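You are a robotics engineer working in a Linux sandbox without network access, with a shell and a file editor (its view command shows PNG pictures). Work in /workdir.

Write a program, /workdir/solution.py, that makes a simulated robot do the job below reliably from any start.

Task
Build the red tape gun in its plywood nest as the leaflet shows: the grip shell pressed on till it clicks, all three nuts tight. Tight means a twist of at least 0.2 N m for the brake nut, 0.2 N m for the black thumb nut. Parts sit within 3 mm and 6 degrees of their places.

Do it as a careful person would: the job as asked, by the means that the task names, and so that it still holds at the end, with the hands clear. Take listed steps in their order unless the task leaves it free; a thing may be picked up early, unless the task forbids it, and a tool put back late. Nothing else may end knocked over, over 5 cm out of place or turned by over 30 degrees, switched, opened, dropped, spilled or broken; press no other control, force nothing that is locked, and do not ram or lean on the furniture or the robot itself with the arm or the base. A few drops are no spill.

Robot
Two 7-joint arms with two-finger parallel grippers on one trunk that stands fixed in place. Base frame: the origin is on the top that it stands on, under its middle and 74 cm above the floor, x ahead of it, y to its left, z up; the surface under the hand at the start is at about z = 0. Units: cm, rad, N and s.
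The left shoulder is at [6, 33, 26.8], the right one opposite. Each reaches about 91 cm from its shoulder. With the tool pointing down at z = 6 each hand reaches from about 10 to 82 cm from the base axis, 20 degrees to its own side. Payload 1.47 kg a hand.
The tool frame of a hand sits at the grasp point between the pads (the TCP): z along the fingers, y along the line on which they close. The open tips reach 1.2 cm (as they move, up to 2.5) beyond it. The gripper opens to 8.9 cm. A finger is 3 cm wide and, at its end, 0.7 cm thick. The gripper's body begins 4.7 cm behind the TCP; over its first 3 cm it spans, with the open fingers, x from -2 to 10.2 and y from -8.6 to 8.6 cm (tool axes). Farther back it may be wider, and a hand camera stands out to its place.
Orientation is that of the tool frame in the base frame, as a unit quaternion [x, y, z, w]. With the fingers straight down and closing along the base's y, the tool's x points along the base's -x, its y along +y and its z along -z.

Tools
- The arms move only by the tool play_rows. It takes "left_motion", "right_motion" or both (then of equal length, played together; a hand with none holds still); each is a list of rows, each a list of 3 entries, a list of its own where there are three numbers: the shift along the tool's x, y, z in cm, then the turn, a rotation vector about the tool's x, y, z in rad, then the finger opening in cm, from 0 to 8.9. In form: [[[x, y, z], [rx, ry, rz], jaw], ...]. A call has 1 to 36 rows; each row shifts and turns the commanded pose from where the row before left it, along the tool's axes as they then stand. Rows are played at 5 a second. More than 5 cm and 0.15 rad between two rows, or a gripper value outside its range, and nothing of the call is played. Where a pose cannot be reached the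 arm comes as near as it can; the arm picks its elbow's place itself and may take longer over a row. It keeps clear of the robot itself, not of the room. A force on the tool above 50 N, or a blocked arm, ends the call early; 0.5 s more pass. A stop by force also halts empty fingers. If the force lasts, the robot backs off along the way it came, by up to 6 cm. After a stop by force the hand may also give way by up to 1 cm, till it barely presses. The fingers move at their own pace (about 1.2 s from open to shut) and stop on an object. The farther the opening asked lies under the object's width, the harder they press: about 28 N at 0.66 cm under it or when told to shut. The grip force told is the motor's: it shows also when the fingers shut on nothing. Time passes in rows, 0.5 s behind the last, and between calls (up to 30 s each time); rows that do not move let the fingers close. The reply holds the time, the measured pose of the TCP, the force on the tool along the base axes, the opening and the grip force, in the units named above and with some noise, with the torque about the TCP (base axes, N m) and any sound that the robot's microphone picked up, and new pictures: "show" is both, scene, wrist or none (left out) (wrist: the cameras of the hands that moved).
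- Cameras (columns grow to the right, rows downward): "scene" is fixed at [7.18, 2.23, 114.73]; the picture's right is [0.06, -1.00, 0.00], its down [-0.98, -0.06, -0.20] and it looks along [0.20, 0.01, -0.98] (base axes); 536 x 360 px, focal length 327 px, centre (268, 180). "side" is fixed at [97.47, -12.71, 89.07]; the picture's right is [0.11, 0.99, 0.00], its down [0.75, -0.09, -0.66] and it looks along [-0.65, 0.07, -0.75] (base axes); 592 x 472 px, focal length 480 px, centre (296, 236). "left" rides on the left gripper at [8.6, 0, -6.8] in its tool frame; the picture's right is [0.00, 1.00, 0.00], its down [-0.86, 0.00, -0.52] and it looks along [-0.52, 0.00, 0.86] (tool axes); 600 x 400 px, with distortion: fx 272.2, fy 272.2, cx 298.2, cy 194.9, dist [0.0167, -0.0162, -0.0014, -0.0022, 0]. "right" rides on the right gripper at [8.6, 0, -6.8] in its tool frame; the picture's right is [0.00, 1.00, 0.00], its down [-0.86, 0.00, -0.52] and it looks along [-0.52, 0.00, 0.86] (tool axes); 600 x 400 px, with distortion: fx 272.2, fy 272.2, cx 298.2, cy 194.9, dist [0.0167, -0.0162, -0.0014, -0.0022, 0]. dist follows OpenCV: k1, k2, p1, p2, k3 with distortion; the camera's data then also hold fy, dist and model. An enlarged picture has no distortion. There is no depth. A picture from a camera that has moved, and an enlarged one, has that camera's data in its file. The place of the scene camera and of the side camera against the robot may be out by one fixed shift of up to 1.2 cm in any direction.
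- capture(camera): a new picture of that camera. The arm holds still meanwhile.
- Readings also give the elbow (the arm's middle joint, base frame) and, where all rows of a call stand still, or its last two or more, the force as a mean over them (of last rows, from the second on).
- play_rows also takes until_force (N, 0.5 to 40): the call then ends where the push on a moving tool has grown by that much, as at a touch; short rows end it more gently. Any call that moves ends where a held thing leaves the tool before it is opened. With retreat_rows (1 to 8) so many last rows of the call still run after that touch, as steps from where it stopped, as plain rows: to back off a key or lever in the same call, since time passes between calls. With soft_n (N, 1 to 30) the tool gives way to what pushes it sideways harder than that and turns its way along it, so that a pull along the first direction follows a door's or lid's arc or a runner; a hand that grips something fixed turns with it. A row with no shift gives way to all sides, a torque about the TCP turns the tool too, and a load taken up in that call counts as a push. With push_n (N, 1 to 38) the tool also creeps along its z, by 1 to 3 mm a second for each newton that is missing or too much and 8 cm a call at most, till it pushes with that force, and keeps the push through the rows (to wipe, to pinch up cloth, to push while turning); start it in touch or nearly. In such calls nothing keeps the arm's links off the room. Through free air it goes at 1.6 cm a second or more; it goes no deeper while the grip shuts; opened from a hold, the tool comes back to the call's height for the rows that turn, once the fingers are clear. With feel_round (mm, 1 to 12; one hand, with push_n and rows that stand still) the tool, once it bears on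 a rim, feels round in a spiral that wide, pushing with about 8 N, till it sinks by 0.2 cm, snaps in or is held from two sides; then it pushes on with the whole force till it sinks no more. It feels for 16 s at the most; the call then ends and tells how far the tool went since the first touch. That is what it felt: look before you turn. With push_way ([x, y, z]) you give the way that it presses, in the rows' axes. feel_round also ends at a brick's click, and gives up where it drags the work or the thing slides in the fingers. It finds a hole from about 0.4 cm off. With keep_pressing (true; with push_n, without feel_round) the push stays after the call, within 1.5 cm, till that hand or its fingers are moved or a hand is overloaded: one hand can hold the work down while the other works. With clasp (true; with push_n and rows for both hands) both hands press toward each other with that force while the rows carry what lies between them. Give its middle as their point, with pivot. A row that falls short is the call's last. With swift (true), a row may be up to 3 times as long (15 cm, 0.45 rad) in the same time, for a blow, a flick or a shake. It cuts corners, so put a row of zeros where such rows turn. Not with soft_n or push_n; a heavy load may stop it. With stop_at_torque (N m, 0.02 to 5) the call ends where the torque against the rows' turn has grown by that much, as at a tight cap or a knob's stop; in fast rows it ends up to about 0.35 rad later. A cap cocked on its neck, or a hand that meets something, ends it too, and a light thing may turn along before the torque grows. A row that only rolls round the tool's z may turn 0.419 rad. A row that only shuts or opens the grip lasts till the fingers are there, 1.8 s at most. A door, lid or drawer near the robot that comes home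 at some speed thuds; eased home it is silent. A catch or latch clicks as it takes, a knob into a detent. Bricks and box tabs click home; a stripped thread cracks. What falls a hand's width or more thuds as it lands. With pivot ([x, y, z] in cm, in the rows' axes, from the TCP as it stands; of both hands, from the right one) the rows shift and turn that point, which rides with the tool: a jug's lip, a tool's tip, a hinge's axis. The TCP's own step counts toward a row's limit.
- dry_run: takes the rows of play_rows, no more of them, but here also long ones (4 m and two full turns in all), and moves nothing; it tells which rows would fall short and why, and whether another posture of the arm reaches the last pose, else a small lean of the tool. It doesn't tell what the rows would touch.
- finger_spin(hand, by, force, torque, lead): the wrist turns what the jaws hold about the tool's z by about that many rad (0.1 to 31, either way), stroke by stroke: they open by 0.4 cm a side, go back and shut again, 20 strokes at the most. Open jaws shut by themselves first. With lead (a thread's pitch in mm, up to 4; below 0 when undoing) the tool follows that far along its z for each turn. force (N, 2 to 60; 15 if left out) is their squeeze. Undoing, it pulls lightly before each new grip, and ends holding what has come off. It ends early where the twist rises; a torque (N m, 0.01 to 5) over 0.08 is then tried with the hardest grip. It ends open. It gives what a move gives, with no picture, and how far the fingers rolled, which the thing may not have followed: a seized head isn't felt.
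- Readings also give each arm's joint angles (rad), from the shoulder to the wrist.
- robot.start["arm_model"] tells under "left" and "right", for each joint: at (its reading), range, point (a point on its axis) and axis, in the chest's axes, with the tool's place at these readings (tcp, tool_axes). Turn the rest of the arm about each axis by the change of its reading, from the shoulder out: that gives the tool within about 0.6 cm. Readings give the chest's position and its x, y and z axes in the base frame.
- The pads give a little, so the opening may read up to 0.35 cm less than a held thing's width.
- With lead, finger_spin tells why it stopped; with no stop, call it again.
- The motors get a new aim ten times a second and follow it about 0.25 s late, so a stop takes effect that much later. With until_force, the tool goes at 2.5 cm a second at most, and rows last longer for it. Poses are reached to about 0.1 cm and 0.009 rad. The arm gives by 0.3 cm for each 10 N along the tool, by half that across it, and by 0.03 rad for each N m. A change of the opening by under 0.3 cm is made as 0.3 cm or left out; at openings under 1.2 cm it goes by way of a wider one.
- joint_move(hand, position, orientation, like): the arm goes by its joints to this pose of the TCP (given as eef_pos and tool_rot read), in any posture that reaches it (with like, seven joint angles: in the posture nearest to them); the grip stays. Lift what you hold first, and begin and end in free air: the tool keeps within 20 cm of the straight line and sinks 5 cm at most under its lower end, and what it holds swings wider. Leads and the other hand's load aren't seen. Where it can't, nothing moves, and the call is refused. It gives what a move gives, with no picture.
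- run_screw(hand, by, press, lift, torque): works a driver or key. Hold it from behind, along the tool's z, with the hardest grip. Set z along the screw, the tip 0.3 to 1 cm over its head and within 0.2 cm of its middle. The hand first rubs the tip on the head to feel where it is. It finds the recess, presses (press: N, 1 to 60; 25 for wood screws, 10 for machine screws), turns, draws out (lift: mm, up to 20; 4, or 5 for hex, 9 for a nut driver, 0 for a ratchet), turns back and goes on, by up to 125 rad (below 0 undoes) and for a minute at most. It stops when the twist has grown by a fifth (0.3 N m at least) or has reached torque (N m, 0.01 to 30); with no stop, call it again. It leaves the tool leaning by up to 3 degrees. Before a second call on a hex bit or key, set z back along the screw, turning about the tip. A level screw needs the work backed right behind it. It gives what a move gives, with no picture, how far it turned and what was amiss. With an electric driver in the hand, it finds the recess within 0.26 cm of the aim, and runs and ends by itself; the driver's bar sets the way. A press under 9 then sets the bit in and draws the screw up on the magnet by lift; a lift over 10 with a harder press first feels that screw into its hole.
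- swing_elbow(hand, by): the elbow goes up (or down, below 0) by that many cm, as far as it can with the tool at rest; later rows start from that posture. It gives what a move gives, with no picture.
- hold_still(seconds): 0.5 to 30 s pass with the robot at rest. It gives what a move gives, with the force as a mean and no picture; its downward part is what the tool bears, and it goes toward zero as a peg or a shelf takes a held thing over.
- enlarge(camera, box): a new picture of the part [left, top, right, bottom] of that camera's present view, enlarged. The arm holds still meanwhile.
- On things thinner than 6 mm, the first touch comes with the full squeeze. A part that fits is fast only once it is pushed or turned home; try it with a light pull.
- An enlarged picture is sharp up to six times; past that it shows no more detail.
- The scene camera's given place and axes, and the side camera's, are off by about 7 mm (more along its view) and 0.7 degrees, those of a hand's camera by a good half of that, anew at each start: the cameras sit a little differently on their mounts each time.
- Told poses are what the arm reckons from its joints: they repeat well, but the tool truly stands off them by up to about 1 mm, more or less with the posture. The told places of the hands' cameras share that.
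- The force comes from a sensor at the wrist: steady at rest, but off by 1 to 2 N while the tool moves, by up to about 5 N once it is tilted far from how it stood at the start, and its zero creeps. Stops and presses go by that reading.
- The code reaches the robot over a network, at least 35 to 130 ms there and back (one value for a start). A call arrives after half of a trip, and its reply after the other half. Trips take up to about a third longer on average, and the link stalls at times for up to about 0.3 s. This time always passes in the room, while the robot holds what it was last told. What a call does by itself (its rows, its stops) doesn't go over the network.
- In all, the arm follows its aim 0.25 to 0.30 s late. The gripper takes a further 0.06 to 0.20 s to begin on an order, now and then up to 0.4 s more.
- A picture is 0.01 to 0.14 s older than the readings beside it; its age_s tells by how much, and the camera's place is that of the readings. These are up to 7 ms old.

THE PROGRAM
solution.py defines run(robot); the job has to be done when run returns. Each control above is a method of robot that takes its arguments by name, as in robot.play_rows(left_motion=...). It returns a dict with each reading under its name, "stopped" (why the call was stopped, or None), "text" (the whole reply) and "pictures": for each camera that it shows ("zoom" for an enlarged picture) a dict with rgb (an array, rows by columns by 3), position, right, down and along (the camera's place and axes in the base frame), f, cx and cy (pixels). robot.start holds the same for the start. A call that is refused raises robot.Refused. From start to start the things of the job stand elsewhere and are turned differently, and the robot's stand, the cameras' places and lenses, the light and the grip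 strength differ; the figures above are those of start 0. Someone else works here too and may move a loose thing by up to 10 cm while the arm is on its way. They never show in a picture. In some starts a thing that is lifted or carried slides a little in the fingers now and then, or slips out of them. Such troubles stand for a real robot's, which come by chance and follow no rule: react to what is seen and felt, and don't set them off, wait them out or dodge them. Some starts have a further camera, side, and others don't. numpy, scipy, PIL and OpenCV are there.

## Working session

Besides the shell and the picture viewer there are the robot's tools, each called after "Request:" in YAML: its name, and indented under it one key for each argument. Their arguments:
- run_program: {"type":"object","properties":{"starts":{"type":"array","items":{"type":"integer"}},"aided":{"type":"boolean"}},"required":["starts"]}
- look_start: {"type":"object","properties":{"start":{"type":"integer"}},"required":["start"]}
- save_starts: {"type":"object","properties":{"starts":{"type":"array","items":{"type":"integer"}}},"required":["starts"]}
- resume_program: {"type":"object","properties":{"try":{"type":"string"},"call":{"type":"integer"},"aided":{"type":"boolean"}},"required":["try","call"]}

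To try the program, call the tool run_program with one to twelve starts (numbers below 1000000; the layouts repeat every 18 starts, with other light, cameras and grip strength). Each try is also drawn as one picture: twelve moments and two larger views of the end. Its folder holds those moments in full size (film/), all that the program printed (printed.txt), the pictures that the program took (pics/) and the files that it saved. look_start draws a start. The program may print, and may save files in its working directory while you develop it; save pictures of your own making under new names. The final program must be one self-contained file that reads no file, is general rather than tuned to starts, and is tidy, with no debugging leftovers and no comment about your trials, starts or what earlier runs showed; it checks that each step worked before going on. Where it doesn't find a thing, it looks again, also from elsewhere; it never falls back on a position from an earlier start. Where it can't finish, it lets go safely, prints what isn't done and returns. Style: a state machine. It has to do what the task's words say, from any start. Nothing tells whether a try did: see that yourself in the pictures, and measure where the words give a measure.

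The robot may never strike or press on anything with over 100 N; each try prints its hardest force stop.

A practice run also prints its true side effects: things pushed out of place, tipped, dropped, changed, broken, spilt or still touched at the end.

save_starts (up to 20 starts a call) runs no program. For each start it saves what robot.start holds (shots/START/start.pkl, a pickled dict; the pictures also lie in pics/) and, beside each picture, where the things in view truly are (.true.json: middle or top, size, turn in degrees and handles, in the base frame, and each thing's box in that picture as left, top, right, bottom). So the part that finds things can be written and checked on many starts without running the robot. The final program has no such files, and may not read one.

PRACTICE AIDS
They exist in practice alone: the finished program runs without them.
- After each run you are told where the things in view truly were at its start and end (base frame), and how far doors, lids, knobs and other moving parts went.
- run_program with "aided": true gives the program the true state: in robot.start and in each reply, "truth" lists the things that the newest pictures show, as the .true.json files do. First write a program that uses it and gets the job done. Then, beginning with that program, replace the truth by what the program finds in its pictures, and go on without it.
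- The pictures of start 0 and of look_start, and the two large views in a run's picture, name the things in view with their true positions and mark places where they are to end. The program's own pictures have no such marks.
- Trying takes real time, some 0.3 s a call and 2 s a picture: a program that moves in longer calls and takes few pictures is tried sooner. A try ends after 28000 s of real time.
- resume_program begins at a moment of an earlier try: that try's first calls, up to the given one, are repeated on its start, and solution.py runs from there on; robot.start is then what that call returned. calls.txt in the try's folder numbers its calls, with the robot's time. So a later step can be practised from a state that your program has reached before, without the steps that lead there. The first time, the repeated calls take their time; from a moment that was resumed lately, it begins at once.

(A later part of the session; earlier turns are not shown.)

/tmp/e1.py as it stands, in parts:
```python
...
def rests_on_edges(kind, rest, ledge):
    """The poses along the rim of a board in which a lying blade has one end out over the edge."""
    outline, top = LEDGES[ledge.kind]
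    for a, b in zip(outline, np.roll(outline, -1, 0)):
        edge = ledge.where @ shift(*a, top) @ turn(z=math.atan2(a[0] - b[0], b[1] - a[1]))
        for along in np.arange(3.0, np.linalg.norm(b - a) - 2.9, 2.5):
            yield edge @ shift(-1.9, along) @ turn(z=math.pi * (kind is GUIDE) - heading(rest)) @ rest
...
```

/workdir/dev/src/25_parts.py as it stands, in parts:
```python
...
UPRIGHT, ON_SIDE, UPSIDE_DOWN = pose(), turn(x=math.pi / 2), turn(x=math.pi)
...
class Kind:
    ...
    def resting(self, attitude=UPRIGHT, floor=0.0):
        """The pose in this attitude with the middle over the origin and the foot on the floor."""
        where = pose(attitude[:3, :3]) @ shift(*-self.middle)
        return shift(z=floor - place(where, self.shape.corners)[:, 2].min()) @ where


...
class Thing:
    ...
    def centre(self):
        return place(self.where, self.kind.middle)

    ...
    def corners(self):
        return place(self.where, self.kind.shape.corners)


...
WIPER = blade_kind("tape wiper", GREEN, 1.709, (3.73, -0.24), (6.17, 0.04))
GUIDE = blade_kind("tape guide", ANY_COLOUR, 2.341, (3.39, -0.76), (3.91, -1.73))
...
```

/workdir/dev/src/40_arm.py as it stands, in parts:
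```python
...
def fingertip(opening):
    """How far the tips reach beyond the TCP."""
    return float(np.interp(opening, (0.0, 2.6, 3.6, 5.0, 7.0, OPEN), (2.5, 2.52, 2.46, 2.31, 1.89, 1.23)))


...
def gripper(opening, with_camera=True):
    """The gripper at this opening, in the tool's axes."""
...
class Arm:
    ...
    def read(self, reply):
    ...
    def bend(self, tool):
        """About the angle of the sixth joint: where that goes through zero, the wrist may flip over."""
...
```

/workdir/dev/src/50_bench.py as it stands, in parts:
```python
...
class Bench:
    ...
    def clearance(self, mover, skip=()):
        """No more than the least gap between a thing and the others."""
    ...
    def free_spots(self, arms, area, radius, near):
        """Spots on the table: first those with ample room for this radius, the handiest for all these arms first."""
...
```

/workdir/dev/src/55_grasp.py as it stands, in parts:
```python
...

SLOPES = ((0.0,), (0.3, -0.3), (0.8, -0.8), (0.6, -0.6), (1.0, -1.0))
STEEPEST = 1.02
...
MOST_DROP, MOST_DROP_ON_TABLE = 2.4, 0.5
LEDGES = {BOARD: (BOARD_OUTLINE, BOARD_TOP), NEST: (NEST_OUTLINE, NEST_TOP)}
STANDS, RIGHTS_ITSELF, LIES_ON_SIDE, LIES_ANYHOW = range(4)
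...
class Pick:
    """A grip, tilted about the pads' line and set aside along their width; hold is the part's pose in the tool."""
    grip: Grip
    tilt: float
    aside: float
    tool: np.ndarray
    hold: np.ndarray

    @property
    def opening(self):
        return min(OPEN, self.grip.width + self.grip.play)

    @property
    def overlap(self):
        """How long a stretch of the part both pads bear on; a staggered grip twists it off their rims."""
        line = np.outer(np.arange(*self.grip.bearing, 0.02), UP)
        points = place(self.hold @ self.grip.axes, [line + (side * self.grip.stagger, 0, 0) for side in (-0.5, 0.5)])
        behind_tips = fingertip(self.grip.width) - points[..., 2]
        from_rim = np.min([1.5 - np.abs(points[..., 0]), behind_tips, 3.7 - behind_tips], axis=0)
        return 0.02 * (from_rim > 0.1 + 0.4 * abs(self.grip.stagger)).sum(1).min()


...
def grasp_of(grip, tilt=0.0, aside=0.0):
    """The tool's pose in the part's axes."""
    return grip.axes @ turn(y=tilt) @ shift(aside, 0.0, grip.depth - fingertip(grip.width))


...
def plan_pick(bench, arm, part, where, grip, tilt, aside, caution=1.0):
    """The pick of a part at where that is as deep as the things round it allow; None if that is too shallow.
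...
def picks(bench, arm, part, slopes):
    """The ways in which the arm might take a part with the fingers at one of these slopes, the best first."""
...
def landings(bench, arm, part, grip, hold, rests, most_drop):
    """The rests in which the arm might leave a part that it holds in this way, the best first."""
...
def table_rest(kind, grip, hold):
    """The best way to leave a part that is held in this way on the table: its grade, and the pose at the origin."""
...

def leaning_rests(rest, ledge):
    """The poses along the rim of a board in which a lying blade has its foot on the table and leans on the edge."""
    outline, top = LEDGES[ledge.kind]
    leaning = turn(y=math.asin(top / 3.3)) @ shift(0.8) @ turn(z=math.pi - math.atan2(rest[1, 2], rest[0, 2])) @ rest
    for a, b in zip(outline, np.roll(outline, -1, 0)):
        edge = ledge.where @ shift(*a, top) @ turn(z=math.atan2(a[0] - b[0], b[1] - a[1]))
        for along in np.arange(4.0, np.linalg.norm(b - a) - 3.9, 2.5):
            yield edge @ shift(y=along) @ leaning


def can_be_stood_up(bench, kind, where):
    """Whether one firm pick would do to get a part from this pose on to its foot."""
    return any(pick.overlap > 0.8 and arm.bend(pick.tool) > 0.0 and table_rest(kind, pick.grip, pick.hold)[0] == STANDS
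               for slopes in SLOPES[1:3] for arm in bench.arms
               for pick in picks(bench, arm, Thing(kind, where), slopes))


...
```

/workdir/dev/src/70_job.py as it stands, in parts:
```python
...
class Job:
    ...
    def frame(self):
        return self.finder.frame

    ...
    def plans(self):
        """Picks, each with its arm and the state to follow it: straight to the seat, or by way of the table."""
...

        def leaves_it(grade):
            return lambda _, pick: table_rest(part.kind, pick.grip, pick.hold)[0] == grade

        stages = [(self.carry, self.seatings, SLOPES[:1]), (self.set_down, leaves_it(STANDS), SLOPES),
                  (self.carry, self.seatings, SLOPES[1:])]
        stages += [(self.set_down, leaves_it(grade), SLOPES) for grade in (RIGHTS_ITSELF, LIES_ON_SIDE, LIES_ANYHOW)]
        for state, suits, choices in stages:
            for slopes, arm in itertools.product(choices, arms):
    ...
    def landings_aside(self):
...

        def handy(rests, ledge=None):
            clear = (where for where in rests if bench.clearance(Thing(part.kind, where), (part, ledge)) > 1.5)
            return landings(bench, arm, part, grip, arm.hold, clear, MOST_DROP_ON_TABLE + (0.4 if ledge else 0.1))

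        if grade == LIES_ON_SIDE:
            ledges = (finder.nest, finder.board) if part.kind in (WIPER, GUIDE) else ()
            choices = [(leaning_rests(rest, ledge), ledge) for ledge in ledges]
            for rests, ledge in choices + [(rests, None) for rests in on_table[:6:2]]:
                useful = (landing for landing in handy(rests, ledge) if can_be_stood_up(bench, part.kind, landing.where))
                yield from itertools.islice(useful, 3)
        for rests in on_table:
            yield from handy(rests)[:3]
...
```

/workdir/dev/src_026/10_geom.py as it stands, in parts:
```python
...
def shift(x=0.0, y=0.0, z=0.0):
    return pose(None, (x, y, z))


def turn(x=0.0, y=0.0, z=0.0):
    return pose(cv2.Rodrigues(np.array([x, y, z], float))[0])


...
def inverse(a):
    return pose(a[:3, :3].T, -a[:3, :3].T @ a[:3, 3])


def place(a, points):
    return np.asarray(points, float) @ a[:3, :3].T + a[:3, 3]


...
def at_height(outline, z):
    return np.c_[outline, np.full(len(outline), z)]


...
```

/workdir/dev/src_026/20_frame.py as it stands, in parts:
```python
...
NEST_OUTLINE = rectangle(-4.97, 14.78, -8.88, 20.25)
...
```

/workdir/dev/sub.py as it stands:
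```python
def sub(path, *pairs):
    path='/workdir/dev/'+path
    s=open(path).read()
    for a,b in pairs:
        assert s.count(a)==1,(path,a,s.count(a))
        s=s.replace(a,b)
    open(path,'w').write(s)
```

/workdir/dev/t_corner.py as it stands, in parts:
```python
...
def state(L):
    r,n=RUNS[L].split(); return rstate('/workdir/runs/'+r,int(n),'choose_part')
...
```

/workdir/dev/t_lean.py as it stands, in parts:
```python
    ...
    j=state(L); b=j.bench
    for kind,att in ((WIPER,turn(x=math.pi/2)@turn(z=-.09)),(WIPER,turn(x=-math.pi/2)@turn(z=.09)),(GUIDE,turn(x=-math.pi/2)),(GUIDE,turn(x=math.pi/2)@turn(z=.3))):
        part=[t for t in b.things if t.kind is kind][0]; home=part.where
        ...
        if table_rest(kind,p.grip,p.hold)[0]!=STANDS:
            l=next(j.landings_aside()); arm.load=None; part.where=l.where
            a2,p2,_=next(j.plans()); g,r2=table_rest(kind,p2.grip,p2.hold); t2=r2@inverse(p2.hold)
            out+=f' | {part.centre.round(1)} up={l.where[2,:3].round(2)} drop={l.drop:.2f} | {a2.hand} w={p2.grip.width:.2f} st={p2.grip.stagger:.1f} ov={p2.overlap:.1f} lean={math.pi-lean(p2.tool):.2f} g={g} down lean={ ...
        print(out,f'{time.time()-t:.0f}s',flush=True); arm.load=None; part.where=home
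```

```bash
cd /workdir; sed -i 's|turn(y=math.asin(top / 3.3)) @ shift(0.8) @ turn|turn(y=math.asin(top / LEANS_AT)) @ shift(LEANS_AT - 2.5) @ turn|; s|^LEDGES = |LEANS_AT = 4.0\nLEDGES = |' dev/src/55_grasp.py; cat > /tmp/d.py <<'E'
import sys; A=sys.argv[1:]; sys.argv=['x']
exec(open('/workdir/dev/t_corner.py').read().split("if __name__")[0])
j=state('0'); b=j.bench
for LEANS_AT in map(float,A):
 for kind,att in ((WIPER,turn(x=math.pi/2)@turn(z=-.09)),(GUIDE,turn(x=-math.pi/2)),(GUIDE,turn(x=math.pi/2)@turn(z=.3))):
  part=[t for t in b.things if t.kind is kind][0]; home=part.where
  rest=kind.resting(att)
  for ledge,k in ((j.finder.nest,2),(j.finder.board,2)):
    W=list(leaning_rests(rest,ledge)); w=min(W,key=lambda w:np.linalg.norm(w[:2,3]-((33,-27) if ledge is j.finder.nest else (47,17)))); part.where=w
    out=f'{LEANS_AT} {kind.name} {ledge.kind.name:10s}'
    for a in b.arms[1:] if ledge is j.finder.nest else b.arms[:1]:
      for slope in (.3,.45,.6):
        P=[p for p in picks(b,a,part,(slope,-slope)) if not p.grip.exact and abs(p.grip.width-5.0)>0.01 and table_rest(kind,p.grip,p.hold)[0]==0]
        P.sort(key=lambda p:-p.overlap)
        out+=f' | {slope} '+' '.join(f'{p.overlap:.1f}@{p.grip.axes[2,3]:.1f}/{p.aside:.1f}' for p in P[:4:2])
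    print(out,flush=True)
  part.where=home
E
python /tmp/d.py 3.6 4.3 > /tmp/a.txt & python /tmp/d.py 4.0; wait; cat /tmp/a.txt
```

```text
4.0 tape wiper nest       | 0.3  | 0.45  | 0.6 0.9@2.1/1.0
4.0 tape wiper peg board  | 0.3  | 0.45 1.4@3.6/-1.0 1.1@2.1/0.0 | 0.6 1.3@3.6/1.0 1.0@2.1/-1.0
4.0 tape guide nest       | 0.3 1.3@2.1/0.5 0.9@2.1/-0.5 | 0.45 1.3@2.1/0.5 1.0@2.1/0.0 | 0.6 0.7@2.1/0.0
4.0 tape guide peg board  | 0.3 1.5@2.1/0.0 1.1@2.1/0.5 | 0.45 0.8@2.1/0.5 0.6@2.1/0.0 | 0.6 1.2@2.1/-0.5 0.8@2.1/-1.0
4.0 tape guide nest       | 0.3  | 0.45 1.3@2.1/-0.5 | 0.6 0.7@2.1/1.0
4.0 tape guide peg board  | 0.3  | 0.45 1.3@3.6/-1.0 0.9@2.1/0.0 | 0.6 1.1@3.6/1.0 0.8@2.1/-1.0
3.6 tape wiper nest       | 0.3 0.7@3.6/-0.5 | 0.45 0.5@3.6/-0.5 | 0.6 
3.6 tape wiper peg board  | 0.3 1.3@2.1/-0.5 0.6@3.6/0.5 | 0.45 1.3@2.1/0.0 0.7@2.1/0.5 | 0.6 1.3@2.1/-0.5 0.6@3.6/1.0
3.6 tape guide nest       | 0.3 1.5@2.1/-0.5 1.1@2.1/0.0 | 0.45 1.4@2.1/0.0 1.2@2.1/-0.5 | 0.6 1.4@2.1/-0.5 0.9@2.1/0.0
3.6 tape guide peg board  | 0.3 1.3@2.1/-0.5 0.9@2.1/0.0 | 0.45 0.7@2.1/0.0 | 0.6 1.1@2.1/0.0 0.8@2.1/-0.5
3.6 tape guide nest       | 0.3 0.6@3.6/-0.5 | 0.45 1.2@2.1/0.0 | 0.6 
3.6 tape guide peg board  | 0.3 1.3@2.1/0.0 | 0.45 1.1@2.1/0.0 | 0.6 0.9@2.1/-0.5 0.7@2.1/0.5
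4.3 tape wiper nest       | 0.3  | 0.45 1.0@3.6/0.5 | 0.6 1.0@2.1/0.5
4.3 tape wiper peg board  | 0.3  | 0.45 1.3@3.6/-1.0 1.1@3.6/-0.5 | 0.6 1.3@3.6/0.5 1.0@2.1/-1.0
4.3 tape guide nest       | 0.3 1.5@2.1/0.5 0.8@2.1/-0.5 | 0.45 1.5@3.6/1.0 1.1@2.1/1.0 | 0.6 0.9@2.1/0.5
4.3 tape guide peg board  | 0.3  | 0.45 1.3@3.6/-1.0 1.1@2.1/0.0 | 0.6 1.2@3.6/1.0 0.9@2.1/-1.0
4.3 tape guide nest       | 0.3  | 0.45 0.7@3.6/0.5 | 0.6 0.7@2.1/1.0
4.3 tape guide peg board  | 0.3  | 0.45 1.1@3.6/-1.0 0.9@2.1/1.0 | 0.6 1.0@3.6/1.0 0.9@2.1/-1.0
```

```bash
cd /workdir; cat > /tmp/d.py <<'E'
import sys; A=sys.argv[1:]; sys.argv=['x']
exec(open('/workdir/dev/t_corner.py').read().split("if __name__")[0])
j=state('0'); b=j.bench
kind,att=WIPER,turn(x=math.pi/2)@turn(z=-.09)
part=[t for t in b.things if t.kind is kind][0]; rest=kind.resting(att); ledge=j.finder.nest
W=list(leaning_rests(rest,ledge)); w=min(W,key=lambda w:np.linalg.norm(w[:2,3]-(33,-27))); part.where=w; a=b.arms[1]
print(w[:3].round(2), place(j.finder.nest.where,at_height(NEST_OUTLINE,0)).round(1))
for g in kind.grips:
  if abs(g.width-6.8)>.01 or g.axes[0,1]<0: continue
  ups=(w@g.axes)[2,:3]
  for slope in (.3,-.3):
    for aside in (-1,-.5,0,.5,1):
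      tilt=math.atan2(-ups[0],-ups[2])+slope
      if ((w@grasp_of(g,tilt,aside))[:3,2]@(w[:3,2]*[1,1,0]))>0: continue
      p=plan_pick(b,a,part,w,g,tilt,aside,caution=.1)
      if p:
        tip=fingertip(6.8); C=np.array([[x,y,tip] for y in(-3.4,3.4) for x in (-1.5,1.5)])
        H=Thing(gripper(7.5),inverse(p.hold))
        print(g.axes[2,3],slope,aside,f'ov {p.overlap:.2f}','world yz',place(p.tool,C)[:,1:].round(2).tolist(),'lowest in part',H.corners[:,2].min().round(2),table_rest(kind,g,p.hold)[0])
E
python /tmp/d.py
```

```text
[[ -1.    -0.09   0.    33.28]
 [  0.03  -0.35   0.94 -30.56]
 [ -0.08   0.93   0.35   0.66]] [[ 26.5 -26.6   0. ]
 [ 46.2 -26.6   0. ]
 [ 46.3   2.5   0. ]
 [ 26.5   2.6   0. ]]
3.6 0.3 -1 ov 0.32 world yz [[-25.23, 1.93], [-28.1, 2.81], [-25.01, 1.36], [-27.87, 2.24]] lowest in part -0.24 0
3.6 0.3 -0.5 ov 0.56 world yz [[-25.71, 1.93], [-28.57, 2.81], [-25.49, 1.36], [-28.35, 2.24]] lowest in part -0.68 1
3.6 0.3 0 ov 0.46 world yz [[-26.19, 1.93], [-29.05, 2.81], [-25.96, 1.36], [-28.83, 2.24]] lowest in part -1.13 1
3.6 0.3 0.5 ov 0.10 world yz [[-26.67, 1.94], [-29.53, 2.82], [-26.44, 1.37], [-29.3, 2.25]] lowest in part -1.58 1
3.6 0.3 1 ov 1.70 world yz [[-27.15, 0.94], [-30.01, 1.82], [-26.92, 0.37], [-29.78, 1.25]] lowest in part -2.37 1
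2.1 0.3 -0.5 ov 1.44 world yz [[-27.15, 0.92], [-30.01, 1.8], [-26.92, 0.35], [-29.78, 1.23]] lowest in part -2.38 1
2.1 0.3 0 ov 1.86 world yz [[-27.63, 0.68], [-30.49, 1.57], [-27.4, 0.11], [-30.26, 0.99]] lowest in part -2.91 1
2.1 0.3 0.5 ov 1.50 world yz [[-28.1, 0.68], [-30.97, 1.57], [-27.88, 0.11], [-30.74, 0.99]] lowest in part -3.36 1
2.1 0.3 1 ov 1.26 world yz [[-28.58, 0.63], [-31.44, 1.51], [-28.36, 0.06], [-31.22, 0.94]] lowest in part -3.83 1
```

```bash
cd /workdir/dev; cat > /tmp/e3.py <<'E'
from sub import sub
sub('src/55_grasp.py',
('LEANS_AT = 4.0','LEANS_AT = 3.8'),
('SLOPES = ((0.0,), (0.3, -0.3), (0.8, -0.8), (0.6, -0.6), (1.0, -1.0))','SLOPES = ((0.0,), (0.3, -0.3), (0.45, -0.45), (0.8, -0.8), (0.6, -0.6), (1.0, -1.0))'),
('''    @property
    def overlap(self):''','''    @property
    def is_firm(self):
        return self.overlap > min(1.0, 0.6 * np.ptp(self.grip.bearing))

    @property
    def overlap(self):'''),
('''    return any(pick.overlap > 0.8 and arm.bend(pick.tool) > 0.0 and table_rest(kind, pick.grip, pick.hold)[0] == STANDS
               for slopes in SLOPES[1:3] for arm in bench.arms
''','''    return any(pick.is_firm and arm.bend(pick.tool) > 0.0 and table_rest(kind, pick.grip, pick.hold)[0] == STANDS
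               for slopes in SLOPES[1:4] for arm in bench.arms
'''))
sub('src/70_job.py',
('''        def leaves_it(grade):
            return lambda _, pick: table_rest(part.kind, pick.grip, pick.hold)[0] == grade

        stages = [(self.carry, self.seatings, SLOPES[:1]), (self.set_down, leaves_it(STANDS), SLOPES),
                  (self.carry, self.seatings, SLOPES[1:])]
        stages += [(self.set_down, leaves_it(grade), SLOPES) for grade in (RIGHTS_ITSELF, LIES_ON_SIDE, LIES_ANYHOW)]
''','''        def leaves_it(grade, is_firm):
            return lambda _, pick: pick.is_firm == is_firm and table_rest(part.kind, pick.grip, pick.hold)[0] == grade

        stages = [(self.set_down, leaves_it(grade, is_firm), SLOPES)
                  for grade in (STANDS, RIGHTS_ITSELF, LIES_ON_SIDE, LIES_ANYHOW) for is_firm in (True, False)]
        stages.insert(0, (self.carry, self.seatings, SLOPES[:1]))
        stages.insert(2, (self.carry, self.seatings, SLOPES[1:]))
'''))
E
PYTHONPATH=. python /tmp/e3.py; cd ..; (python dev/t_lean.py 0 15 12 1 3 8 16 9 > /tmp/a.txt 2>&1 &) ; timeout 570 python dev/t_lean.py 11 6 7 13 14 10 2 4 5 > /tmp/b.txt 2>&1; cat /tmp/a.txt /tmp/b.txt | sed 's/ first / /; s/up=\[[^]]*\]//; s/  */ /g' | cut -c1-160
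```

```text
0 wiper [-0.1 1. 0. ] right w=5.0 ov=1.0 g=2 | [ 56. -36.2 0.4] drop=0.00 | right w=5.00 st=0.0 ov=1.0 lean=0.00 g=2 down lean=0.00 camz=0.0 22s
0 wiper [-0.1 -1. 0. ] right w=5.0 ov=1.0 g=2 | [ 30.5 -27.9 1.3] drop=0.39 | right w=6.80 st=0.0 ov=1.0 lean=0.46 g=0 down lean=0.74 camz=-0.7 20s
0 guide [ 0. -1. 0.] right w=5.0 ov=1.0 g=2 | [24.9 -8.9 2. ] drop=0.46 | right w=4.91 st=-0.1 ov=1.4 lean=0.47 g=0 down lean=0.86 camz=0.8 11s
0 guide [0.3 1. 0. ] right w=5.0 ov=1.0 g=2 | [25.1 -8.9 1.4] drop=0.13 | right w=4.91 st=-0.1 ov=1.4 lean=0.31 g=0 down lean=0.89 camz=0.8 16s
15 wiper [-0.1 1. 0. ] right w=5.0 ov=1.0 g=2 | [ 26. -56.2 0.4] drop=0.00 | right w=5.00 st=0.0 ov=1.0 lean=0.00 g=2 down lean=0.00 camz=0.0 18s
15 wiper [-0.1 -1. 0. ] right w=5.0 ov=1.0 g=2 | [ 26. -56.2 0.4] drop=0.00 | right w=5.00 st=0.0 ov=1.0 lean=0.00 g=2 down lean=0.00 camz=0.0 31s
15 guide [ 0. -1. 0.] right w=5.0 ov=1.0 g=2 | [ 30.4 -33.2 2. ] drop=0.46 | right w=4.81 st=-0.9 ov=1.1 lean=0.48 g=0 down lean=0.74 camz=-0.7 11s
15 guide [0.3 1. 0. ] right w=5.0 ov=1.0 g=2 | [43.8 19.5 1.2] drop=0.00 | left w=4.91 st=-0.1 ov=1.5 lean=0.31 g=0 down lean=1.00 camz=0.8 23s
12 wiper [-0.1 1. 0. ] left w=5.0 ov=1.0 g=2 | [56. 43.8 0.4] drop=0.00 | left w=5.00 st=0.0 ov=1.0 lean=0.00 g=2 down lean=0.00 camz=-0.0 54s
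12 wiper [-0.1 -1. 0. ] left w=5.0 ov=1.0 g=2 | [43.6 47.8 1.1] drop=0.30 | left w=6.80 st=0.0 ov=1.5 lean=0.31 g=0 down lean=1.00 camz=0.8 14s
12 guide [ 0. -1. 0.] left w=5.0 ov=1.0 g=2 | [24.8 -1.4 2. ] drop=0.46 | left w=4.81 st=-0.9 ov=1.1 lean=0.35 g=0 down lean=0.89 camz=0.8 13s
12 guide [0.3 1. 0. ] left w=5.0 ov=1.0 g=2 | [43.6 47.8 1.1] drop=0.00 | left w=4.91 st=-0.1 ov=1.3 lean=0.32 g=0 down lean=1.00 camz=0.8 26s
1 wiper [-0.1 1. 0. ] right w=5.0 ov=1.0 g=2 | [37.8 8.9 1. ] drop=0.36 | left w=6.80 st=0.0 ov=1.4 lean=0.31 g=0 down lean=1.00 camz=0.8 30s
1 wiper [-0.1 -1. 0. ] right w=5.0 ov=1.0 g=2 | [ 35.5 -32.9 1.3] drop=0.39 | right w=6.80 st=0.0 ov=1.3 lean=0.31 g=0 down lean=0.89 camz=0.8 23s
1 guide [ 0. -1. 0.] right w=5.0 ov=1.0 g=2 | [ 30.5 -33.2 2. ] drop=0.46 | right w=4.91 st=-0.1 ov=1.5 lean=0.57 g=0 down lean=0.71 camz=-0.7 12s
1 guide [0.3 1. 0. ] right w=5.0 ov=1.0 g=2 | [11.6 12.8 1. ] drop=0.11 | right w=4.91 st=-0.1 ov=1.1 lean=0.31 g=0 down lean=1.00 camz=0.8 27s
3 wiper [-0.1 1. 0. ] right w=5.0 ov=0.7 g=2 | [49.8 14.7 1.1] drop=0.33 | left w=6.80 st=0.0 ov=1.1 lean=0.33 g=0 down lean=1.00 camz=0.8 11s
3 wiper [-0.1 -1. 0. ] right w=5.0 ov=0.7 g=2 | [36.8 20.9 1.1] drop=0.41 | right w=6.80 st=0.0 ov=1.4 lean=0.31 g=0 down lean=1.01 camz=0.8 13s
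3 guide [ 0. -1. 0.] right w=5.0 ov=1.0 g=2 | [34.3 21. 1.8] drop=0.37 | left w=4.91 st=-0.1 ov=1.2 lean=0.48 g=0 down lean=0.98 camz=0.8 9s
3 guide [0.3 1. 0. ] right w=5.0 ov=1.0 g=2 | [34.3 20.8 1.1] drop=0.00 | left w=4.91 st=-0.1 ov=1.3 lean=0.31 g=0 down lean=1.01 camz=0.8 18s
8 wiper [-0.1 1. 0. ] left w=5.0 ov=1.0 g=2 | [33.1 77.8 1. ] drop=0.38 | left w=6.80 st=0.0 ov=1.3 lean=0.31 g=0 down lean=1.00 camz=0.8 19s
8 wiper [-0.1 -1. 0. ] left w=5.0 ov=1.0 g=2 | [30.6 77.9 1. ] drop=0.38 | left w=6.80 st=0.0 ov=1.3 lean=0.31 g=0 down lean=1.00 camz=0.8 20s
8 guide [ 0. -1. 0.] left w=5.0 ov=1.0 g=2 | [28.1 78.2 1.7] drop=0.44 | left w=4.91 st=-0.1 ov=1.4 lean=0.49 g=0 down lean=0.98 camz=0.8 15s
8 guide [0.3 1. 0. ] left w=5.0 ov=1.0 g=2 | [17. 67.9 1.1] drop=0.00 | left w=4.91 st=-0.1 ov=1.3 lean=0.32 g=0 down lean=1.01 camz=0.8 20s
16 wiper [-0.1 1. 0. ] left w=5.0 ov=1.0 g=2 | [34.8 18.9 1.3] drop=0.39 | left w=6.80 st=0.0 ov=1.4 lean=0.31 g=0 down lean=0.89 camz=0.8 36s
16 wiper [-0.1 -1. 0. ] left w=5.0 ov=1.0 g=2 | [37.3 18.9 1.3] drop=0.76 | left w=6.80 st=0.0 ov=1.3 lean=0.31 g=0 down lean=0.89 camz=0.8 38s
16 guide [ 0. -1. 0.] left w=5.0 ov=1.0 g=2 | [37.3 19.1 2. ] drop=0.83 | left w=4.81 st=-0.9 ov=1.3 lean=0.35 g=0 down lean=0.89 camz=0.8 13s
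11 wiper [-0.1 1. 0. ] right w=5.0 ov=1.0 g=2 | [25.2 6.1 1.3] drop=0.39 | right w=6.80 st=0.0 ov=1.2 lean=0.80 g=0 down lean=0.39 camz=-0.4 40s
11 wiper [-0.1 -1. 0. ] right w=5.0 ov=1.0 g=2 | [ 35.5 -12.9 1.3] drop=0.39 | right w=6.80 st=0.0 ov=1.3 lean=0.31 g=0 down lean=0.89 camz=0.8 23s
11 guide [ 0. -1. 0.] right w=5.0 ov=1.0 g=2 | [ 35.5 -13.2 2. ] drop=0.46 | right w=4.81 st=-0.9 ov=1.3 lean=0.35 g=0 down lean=0.89 camz=0.8 16s
11 guide [0.3 1. 0. ] right w=5.0 ov=1.0 g=2 | [25.1 -6.4 1.4] drop=0.13 | right w=4.91 st=-0.1 ov=1.5 lean=0.31 g=0 down lean=0.89 camz=0.8 58s
6 wiper [-0.1 1. 0. ] right w=5.0 ov=1.0 g=2 | [25.1 -6.4 1.3] drop=0.39 | right w=6.80 st=0.0 ov=1.4 lean=0.31 g=0 down lean=0.89 camz=0.8 15s
6 wiper [-0.1 -1. 0. ] right w=5.0 ov=1.0 g=2 | [ 35.5 -32.9 1.3] drop=0.39 | right w=6.80 st=0.0 ov=1.3 lean=0.31 g=0 down lean=0.89 camz=0.8 22s
6 guide [ 0. -1. 0.] right w=5.0 ov=1.0 g=2 | [ 33. -33.2 2. ] drop=0.46 | right w=4.91 st=-0.1 ov=1.2 lean=0.57 g=0 down lean=0.71 camz=-0.7 11s
6 guide [0.3 1. 0. ] right w=5.0 ov=1.0 g=2 | [25.1 -8.9 1.4] drop=0.13 | right w=4.91 st=-0.1 ov=1.4 lean=0.31 g=0 down lean=0.89 camz=0.8 14s
7 wiper [-0.1 1. 0. ] left w=5.0 ov=1.0 g=2 | [25.2 8.5 1.3] drop=0.39 | left w=6.80 st=0.0 ov=1.0 lean=0.46 g=0 down lean=0.74 camz=-0.7 44s
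7 wiper [-0.1 -1. 0. ] left w=5.0 ov=1.0 g=2 | [28.6 51.1 1.1] drop=0.31 | left w=6.80 st=0.0 ov=1.4 lean=0.31 g=0 down lean=1.00 camz=0.8 48s
7 guide [ 0. -1. 0.] left w=5.0 ov=1.0 g=2 | [24.9 3.5 2. ] drop=0.46 | left w=4.81 st=-0.9 ov=1.1 lean=0.35 g=0 down lean=0.89 camz=0.8 19s
7 guide [0.3 1. 0. ] left w=5.0 ov=1.0 g=2 | [25.2 3.5 1.4] drop=0.13 | left w=4.91 st=-0.1 ov=1.5 lean=0.31 g=0 down lean=0.89 camz=0.8 26s
13 wiper [-0.1 1. 0. ] right w=5.0 ov=1.0 g=2 | [ 50. -46.2 0.4] drop=0.00 | right w=5.00 st=0.0 ov=1.0 lean=0.00 g=2 down lean=0.00 camz=0.0 21s
13 wiper [-0.1 -1. 0. ] right w=5.0 ov=1.0 g=2 | [ 25.1 -16.5 1.3] drop=0.39 | left w=6.80 st=0.0 ov=1.3 lean=0.31 g=0 down lean=0.89 camz=0.8 26s
13 guide [ 0. -1. 0.] right w=5.0 ov=1.0 g=2 | [ 24.9 -14. 2. ] drop=0.46 | left w=4.91 st=-0.1 ov=1.3 lean=0.57 g=0 down lean=0.71 camz=-0.7 21s
```

```bash
cd /workdir; cat > /tmp/d.py <<'E'
import sys; A=sys.argv[1:]; sys.argv=['x']
exec(open('/workdir/dev/t_corner.py').read().split("if __name__")[0])
for L in A:
  j=state(L); b=j.bench
  kind,att=WIPER,turn(x=math.pi/2)@turn(z=-.09)
  part=[t for t in b.things if t.kind is kind][0]; rest=kind.resting(att)
  part.where=shift(*b.free_spots(b.arms,((14,-20),(50,20)),5,j.frame.centre)[0])@rest; j.part=part; j.done=1
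  arm,p,st=next(j.plans()); arm.load,arm.hold=part,p.hold; part.where=shift(z=60)@part.where
  print('layout',L,arm.hand,'frame',j.frame.centre.round(0),'board',j.finder.board.centre.round(0))
  for ledge in (j.finder.nest,j.finder.board):
    for w in leaning_rests(rest,ledge):
      T=Thing(kind,w); c=b.clearance(T,(part,ledge))
      if c<0.5: continue
      l=landings(b,arm,part,p.grip,p.hold,[w],.9)
      out=f' {T.centre[:2].round(0)} c={min(c,9):.1f} land={len(l)}'
      for a in b.arms:
        for sl in (.15,.3,.45):
          P=[(q.overlap,a.bend(q.tool)) for q in picks(b,a,T,(sl,-sl)) if abs(q.grip.width-5)>.01 and q.tool[2,0]>0 and q.tool[:3,2]@(w[:3,2]*[1,1,0])<0 or abs(q.grip.width-5)>.01 and table_rest(kind,q.grip,q.hold)[0]==0]
          P=[q for q in picks(b,a,T,(sl,-sl)) if abs(q.grip.width-5)>.01 and q.tool[:3,2]@(w[:3,2]*[1,1,0])<0 and (q.tool[2,0]<0 or table_rest(kind,q.grip,q.hold)[0]==0)]
          if P: q=max(P,key=lambda q:q.overlap); out+=f' | {a.hand[0]}{sl} ov{q.overlap:.1f} b{a.bend(q.tool):.1f} g{table_rest(kind,q.grip,q.hold)[0]}'
      print(out,flush=True)
E
python /tmp/d.py 15 > /tmp/a.txt & python /tmp/d.py 0; wait; cat /tmp/a.txt
```

```text
layout 0 right frame [ 38. -11.   5.] board [36. 17.  1.]
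 [ 30. -28.] c=1.4 land=0 | l0.45 ov1.1 b0.1 g0 | r0.45 ov1.1 b0.6 g0
 [ 33. -28.] c=1.6 land=1 | l0.45 ov1.0 b0.2 g0 | r0.45 ov1.0 b0.6 g0
 [ 35. -28.] c=0.8 land=1 | l0.45 ov1.1 b0.2 g0 | r0.15 ov2.2 b0.3 g1 | r0.3 ov1.7 b0.4 g0 | r0.45 ov1.5 b0.5 g0
 [ 48. -13.] c=1.0 land=0 | l0.15 ov1.1 b0.8 g1 | l0.3 ov0.8 b0.6 g0 | l0.45 ov0.9 b0.4 g0 | r0.15 ov1.1 b0.3 g1 | r0.3 ov0.8 b0.0 g0 | r0.45 ov0.9 b-0.2 g0
 [ 48. -10.] c=1.1 land=0 | l0.15 ov1.3 b0.7 g1 | l0.3 ov0.8 b0.5 g0 | l0.45 ov1.4 b0.4 g0 | r0.15 ov1.3 b0.3 g1 | r0.3 ov0.8 b0.1 g0 | r0.45 ov1.4 b-0.1 g0
 [48. -8.] c=2.0 land=0 | l0.15 ov2.2 b0.7 g1 | l0.3 ov1.7 b0.5 g0 | l0.45 ov1.5 b0.3 g0 | r0.15 ov2.2 b0.3 g1 | r0.3 ov1.7 b0.1 g0 | r0.45 ov1.5 b-0.1 g0
 [48. -5.] c=2.3 land=0 | l0.15 ov2.2 b0.6 g1 | l0.3 ov1.7 b0.4 g0 | l0.45 ov1.5 b0.3 g0 | r0.15 ov2.2 b0.3 g1 | r0.3 ov1.7 b0.1 g0 | r0.45 ov1.5 b-0.1 g0
 [48. -3.] c=2.3 land=0 | l0.15 ov2.2 b0.6 g1 | l0.3 ov1.7 b0.4 g0 | l0.45 ov1.5 b0.2 g0 | r0.15 ov2.2 b0.3 g1 | r0.3 ov1.7 b0.2 g0 | r0.45 ov1.5 b-0.0 g0
 [42.  4.] c=1.0 land=0 | l0.15 ov2.2 b0.8 g1 | l0.3 ov1.7 b0.9 g0 | l0.45 ov1.5 b1.1 g0 | r0.15 ov2.2 b0.5 g1 | r0.3 ov1.7 b0.4 g0 | r0.45 ov1.5 b0.2 g0
 [40.  4.] c=1.0 land=0 | l0.15 ov2.2 b0.7 g1 | l0.3 ov1.7 b0.9 g0 | l0.45 ov1.5 b1.1 g0 | r0.15 ov2.2 b0.5 g1 | r0.3 ov1.7 b0.3 g0 | r0.45 ov1.5 b0.2 g0
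 [37.  4.] c=1.0 land=0 | l0.15 ov2.2 b0.7 g1 | l0.3 ov1.7 b0.9 g0 | l0.45 ov1.4 b1.0 g0 | r0.15 ov2.2 b0.5 g1 | r0.3 ov1.7 b0.3 g0 | r0.45 ov1.4 b0.1 g0
 [35.  4.] c=0.9 land=0 | l0.15 ov2.2 b0.7 g1 | l0.3 ov1.7 b0.9 g0 | l0.45 ov1.1 b1.0 g0 | r0.15 ov2.2 b0.4 g1 | r0.3 ov1.7 b0.3 g0 | r0.45 ov1.1 b0.1 g0
 [32.  4.] c=0.9 land=0 | l0.15 ov2.2 b0.7 g1 | l0.3 ov1.7 b0.8 g0 | l0.45 ov1.0 b1.0 g0 | r0.15 ov2.2 b0.4 g1 | r0.3 ov1.7 b0.2 g0 | r0.45 ov1.0 b0.0 g0
 [ 25. -11.] c=0.7 land=1 | l0.15 ov2.2 b0.6 g1 | l0.3 ov0.5 b0.7 g0 | l0.45 ov1.0 b0.9 g0 | r0.15 ov2.2 b0.6 g1 | r0.3 ov0.5 b0.8 g0 | r0.45 ov1.0 b0.9 g0
 [ 25. -14.] c=0.8 land=0 | l0.15 ov2.2 b0.6 g1 | l0.45 ov1.1 b0.9 g0 | r0.15 ov2.2 b0.6 g1 | r0.45 ov1.1 b0.9 g0
 [ 25. -16.] c=0.7 land=0 | l0.15 ov0.6 b0.7 g1 | l0.45 ov1.0 b0.9 g0 | r0.15 ov0.6 b0.6 g1 | r0.45 ov1.0 b0.9 g0
 [28.  6.] c=0.9 land=0 | l0.15 ov1.4 b0.1 g1 | l0.3 ov1.2 b-0.1 g0 | l0.45 ov1.2 b-0.3 g0 | r0.15 ov1.4 b0.6 g1 | r0.3 ov1.2 b0.9 g0 | r0.45 ov1.2 b1.1 g0
 [31.  6.] c=0.9 land=0 | l0.15 ov1.4 b0.1 g1 | l0.3 ov1.3 b-0.0 g0 | l0.45 ov1.2 b-0.2 g0 | r0.15 ov1.4 b0.7 g1 | r0.3 ov1.3 b0.9 g0 | r0.45 ov1.2 b1.1 g0
 [33.  6.] c=0.8 land=0 | l0.15 ov1.4 b0.2 g1 | l0.3 ov1.3 b-0.0 g0 | l0.45 ov1.3 b-0.2 g0 | r0.15 ov1.4 b0.7 g1 | r0.3 ov1.3 b0.9 g0 | r0.45 ov1.3 b1.1 g0
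 [36.  6.] c=0.9 land=0 | l0.15 ov1.4 b0.2 g1 | l0.3 ov1.3 b0.0 g0 | l0.45 ov1.3 b-0.1 g0 | r0.15 ov1.4 b0.7 g1 | r0.3 ov1.3 b0.9 g0 | r0.45 ov1.3 b1.1 g0
 [38.  6.] c=0.9 land=0 | l0.15 ov1.5 b0.2 g1 | l0.3 ov1.3 b0.1 g0 | l0.45 ov1.3 b-0.1 g0 | r0.15 ov1.5 b0.7 g1 | r0.3 ov1.3 b0.9 g0 | r0.45 ov1.3 b1.1 g0
Still running in the background as job /tmp/bash_jobs.1000/1093dac1656c (pid 1609).
```

```bash
kill -- -$(cat /tmp/bash_jobs.1000/1093dac1656c/pid) 2>/dev/null; cd /workdir/dev; cat > /tmp/e4.py <<'E'
from sub import sub
s=open('src/55_grasp.py').read()
a=s.index('def leaning_rests'); b=s.index('def can_be_stood_up')
s=s[:a]+'''def rests_on_edges(rest, ledge):
    """The poses in which a lying blade has only its top end on a board, and the move by which it tips off from there.

    It then leans on the edge with its foot on the table, so that there is room under it for the pads.
    """
    outline, top = LEDGES[ledge.kind]
    level, rests = shift(TIPS_AT) @ turn(z=math.pi - math.atan2(rest[1, 2], rest[0, 2])) @ rest, []
    for a, b in zip(outline, np.roll(outline, -1, 0)):
        edge = ledge.where @ shift(*a, top) @ turn(z=math.atan2(a[0] - b[0], b[1] - a[1]))
        rests += [edge @ shift(y=along) @ level for along in np.arange(4.0, np.linalg.norm(b - a) - 3.9, 2.5)]
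    return rests, inverse(level) @ turn(y=math.asin(top / level[0, 3])) @ level


'''+s[b:]
open('src/55_grasp.py','w').write(s)
sub('src/55_grasp.py',('LEANS_AT = 3.8','TIPS_AT = 1.3'))
sub('src/70_job.py',
('''        def handy(rests, ledge=None):
            clear = (where for where in rests if bench.clearance(Thing(part.kind, where), (part, ledge)) > 1.5)
            return landings(bench, arm, part, grip, arm.hold, clear, MOST_DROP_ON_TABLE + (0.4 if ledge else 0.1))

        if grade == LIES_ON_SIDE:
            ledges = (finder.nest, finder.board) if part.kind in (WIPER, GUIDE) else ()
            choices = [(leaning_rests(rest, ledge), ledge) for ledge in ledges]
            for rests, ledge in choices + [(rests, None) for rests in on_table[:6:2]]:
                useful = (landing for landing in handy(rests, ledge) if can_be_stood_up(bench, part.kind, landing.where))
                yield from itertools.islice(useful, 3)
''','''        def handy(rests, ledge=None, tipping=UPRIGHT):
            gaps = [bench.clearance(Thing(part.kind, where @ tipping), (part, ledge)) for where in rests]
            clear = [where for where, gap in zip(rests, gaps) if gap > (0.6 if ledge else 1.5)]
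            return landings(bench, arm, part, grip, arm.hold, clear, MOST_DROP_ON_TABLE + 0.1)

        if grade == LIES_ON_SIDE:
            ledges = (finder.nest, finder.board) if part.kind in (WIPER, GUIDE) else ()
            choices = [(ledge, *rests_on_edges(rest, ledge)) for ledge in ledges]
            for ledge, rests, tipping in choices + [(None, rests, UPRIGHT) for rests in on_table[:6:2]]:
                useful = (landing for landing in handy(rests, ledge, tipping)
                          if can_be_stood_up(bench, part.kind, landing.where @ tipping))
                yield from itertools.islice(useful, 3)
'''))
E
PYTHONPATH=. python /tmp/e4.py; python - <<'E'
s=open('/workdir/dev/t_lean.py').read()
s=s.replace("arm.load=None; part.where=l.where","arm.load=None; part.where=l.where\n            top=Thing(kind,l.where).corners[:,2].min()\n            if top>.5: part.where=l.where@rests_on_edges(table_rest(kind,p.grip,p.hold)[1],j.finder.nest if top>1.2 else j.finder.board)[1]")
s=s.replace("(WIPER,turn(x=-math.pi/2)@turn(z=.09)),(GUIDE,turn(x=-math.pi/2)),(GUIDE,turn(x=math.pi/2)@turn(z=.3)))","(WIPER,turn(x=-math.pi/2)@turn(z=.09)),(GUIDE,turn(x=math.pi/2)@turn(z=.3)))")
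open('/workdir/dev/t_lean.py','w').write(s)
E
cd ..; (timeout 560 python dev/t_lean.py 0 15 12 9 > /tmp/a.txt 2>&1 &) ; timeout 560 python dev/t_lean.py 13 14 10 2 4 5 > /tmp/b.txt 2>&1; cat /tmp/a.txt /tmp/b.txt | sed 's/ first / /; s/up=\[[^]]*\]//; s/  */ /g' | cut -c1-160
```

```text
0 wiper [-0.1 1. 0. ] right w=5.0 ov=1.0 g=2 | [ 25.1 -11.4 1.3] drop=0.00 | right w=6.80 st=0.0 ov=1.0 lean=0.46 g=0 down lean=0.74 camz=-0.7 23s
0 wiper [-0.1 -1. 0. ] right w=5.0 ov=1.0 g=2 | [ 35.5 -27.9 1.3] drop=0.00 | right w=6.80 st=0.0 ov=1.3 lean=0.46 g=0 down lean=0.74 camz=0.7 32s
0 guide [0.3 1. 0. ] right w=5.0 ov=1.0 g=2 | [25.1 -6.4 1.4] drop=0.00 | right w=4.91 st=-0.1 ov=1.5 lean=0.31 g=0 down lean=0.89 camz=0.8 16s
15 wiper [-0.1 1. 0. ] right w=5.0 ov=1.0 g=2 | [43.8 19.5 1.2] drop=0.00 | left w=6.80 st=0.0 ov=1.4 lean=0.31 g=0 down lean=1.00 camz=0.8 27s
15 wiper [-0.1 -1. 0. ] right w=5.0 ov=1.0 g=2 | [ 35.4 -32.9 1.3] drop=0.00 | right w=6.80 st=0.0 ov=1.3 lean=0.31 g=0 down lean=0.89 camz=0.8 33s
15 guide [0.3 1. 0. ] right w=5.0 ov=1.0 g=2 | [ 25.1 -13.9 1.4] drop=0.00 | right w=4.91 st=-0.1 ov=1.4 lean=0.31 g=0 down lean=0.89 camz=0.8 19s
12 wiper [-0.1 1. 0. ] left w=5.0 ov=1.0 g=2 | [25.1 8.6 1.3] drop=0.00 | left w=6.80 st=0.0 ov=1.0 lean=0.46 g=0 down lean=0.74 camz=-0.7 35s
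12 wiper [-0.1 -1. 0. ] left w=5.0 ov=1.0 g=2 | [42.2 24. 1.3] drop=0.00 | left w=6.80 st=0.0 ov=1.3 lean=0.31 g=0 down lean=0.89 camz=0.8 17s
12 guide [0.3 1. 0. ] left w=5.0 ov=1.0 g=2 | [42.2 24. 1.4] drop=0.00 | left w=4.91 st=-0.1 ov=1.4 lean=0.31 g=0 down lean=0.89 camz=0.8 16s
9 wiper [-0.1 1. 0. ] right w=5.0 ov=1.0 g=2 | [20.2 -6.4 1.3] drop=0.00 | left w=6.80 st=0.0 ov=1.0 lean=0.46 g=0 down lean=0.74 camz=-0.7 21s
9 wiper [-0.1 -1. 0. ] right w=5.0 ov=1.0 g=2 | [ 30.6 -22.9 1.3] drop=0.00 | right w=6.80 st=0.0 ov=1.3 lean=0.31 g=0 down lean=0.89 camz=0.8 28s
9 guide [0.3 1. 0. ] right w=5.0 ov=1.0 g=2 | [37.3 9. 1.4] drop=0.00 | left w=4.91 st=-0.1 ov=1.4 lean=0.31 g=0 down lean=0.89 camz=0.8 25s
13 wiper [-0.1 1. 0. ] right w=5.0 ov=1.0 g=2 | [ 25.1 -16.5 1.3] drop=0.00 | left w=6.80 st=0.0 ov=1.4 lean=0.31 g=0 down lean=0.89 camz=0.8 25s
13 wiper [-0.1 -1. 0. ] right w=5.0 ov=1.0 g=2 | [47.6 2.4 1.3] drop=0.00 | left w=6.80 st=0.0 ov=1.3 lean=0.31 g=0 down lean=0.89 camz=0.8 16s
13 guide [0.3 1. 0. ] right w=5.0 ov=1.0 g=2 | [ 25.1 -16.5 1.4] drop=0.00 | left w=4.91 st=-0.1 ov=1.5 lean=0.31 g=0 down lean=0.89 camz=0.8 19s
14 wiper [-0.1 1. 0. ] left w=5.0 ov=1.0 g=2 | [42.2 38.9 1.3] drop=0.00 | left w=6.80 st=0.0 ov=1.4 lean=0.31 g=0 down lean=0.89 camz=0.8 29s
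14 wiper [-0.1 -1. 0. ] left w=5.0 ov=1.0 g=2 | [47.6 32.4 1.3] drop=0.00 | left w=6.80 st=0.0 ov=1.3 lean=0.31 g=0 down lean=0.89 camz=0.8 23s
14 guide [0.3 1. 0. ] left w=5.0 ov=1.0 g=2 | [42.2 38.9 1.4] drop=0.00 | left w=4.91 st=-0.1 ov=1.4 lean=0.31 g=0 down lean=0.89 camz=0.8 32s
10 wiper [-0.1 1. 0. ] right w=5.0 ov=1.0 g=2 | [ 40.3 -23.1 1.3] drop=0.00 | right w=6.80 st=0.0 ov=1.1 lean=0.46 g=0 down lean=0.74 camz=-0.7 23s
10 wiper [-0.1 -1. 0. ] right w=5.0 ov=1.0 g=2 | [25.2 1. 1.3] drop=0.00 | right w=6.80 st=0.0 ov=1.3 lean=0.31 g=0 down lean=0.89 camz=0.8 16s
10 guide [0.3 1. 0. ] right w=5.0 ov=1.0 g=2 | [37.3 8.8 1.4] drop=0.00 | left w=4.91 st=-0.1 ov=1.4 lean=0.31 g=0 down lean=0.89 camz=0.8 17s
2 wiper [-0.1 1. 0. ] left w=5.0 ov=1.0 g=2 | [ 35.6 -13. 1.3] drop=0.00 | right w=6.80 st=0.0 ov=1.4 lean=0.31 g=0 down lean=0.89 camz=0.8 29s
2 wiper [-0.1 -1. 0. ] left w=5.0 ov=1.0 g=2 | [25.1 8.5 1.3] drop=0.00 | left w=6.80 st=0.0 ov=1.3 lean=0.31 g=0 down lean=0.89 camz=0.8 17s
2 guide [0.3 1. 0. ] left w=5.0 ov=1.0 g=2 | [ 35.6 -13. 1.4] drop=0.00 | right w=4.91 st=-0.1 ov=1.4 lean=0.31 g=0 down lean=0.89 camz=0.8 22s
4 wiper [-0.1 1. 0. ] left w=5.0 ov=1.0 g=2 | [42.2 18.9 1.3] drop=0.00 | left w=6.80 st=0.0 ov=1.4 lean=0.31 g=0 down lean=0.89 camz=0.8 17s
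4 wiper [-0.1 -1. 0. ] left w=5.0 ov=1.0 g=2 | [47.6 12.4 1.3] drop=0.00 | left w=6.80 st=0.0 ov=1.3 lean=0.31 g=0 down lean=0.89 camz=0.8 20s
4 guide [0.3 1. 0. ] left w=5.0 ov=1.0 g=2 | [42.2 18.9 1.4] drop=0.00 | left w=4.91 st=-0.1 ov=1.4 lean=0.31 g=0 down lean=0.89 camz=0.8 16s
5 wiper [-0.1 1. 0. ] right w=5.0 ov=1.0 g=2 | [25.2 -8.9 1.3] drop=0.00 | right w=6.80 st=0.0 ov=1.4 lean=0.31 g=0 down lean=0.89 camz=0.8 20s
5 wiper [-0.1 -1. 0. ] right w=5.0 ov=1.0 g=2 | [ 35.5 -32.9 1.3] drop=0.00 | right w=6.80 st=0.0 ov=1.3 lean=0.31 g=0 down lean=0.89 camz=0.8 29s
5 guide [0.3 1. 0. ] right w=5.0 ov=1.0 g=2 | [ 25.2 -11.4 1.4] drop=0.00 | right w=4.91 st=-0.1 ov=1.4 lean=0.31 g=0 down lean=0.89 camz=0.8 20s
```

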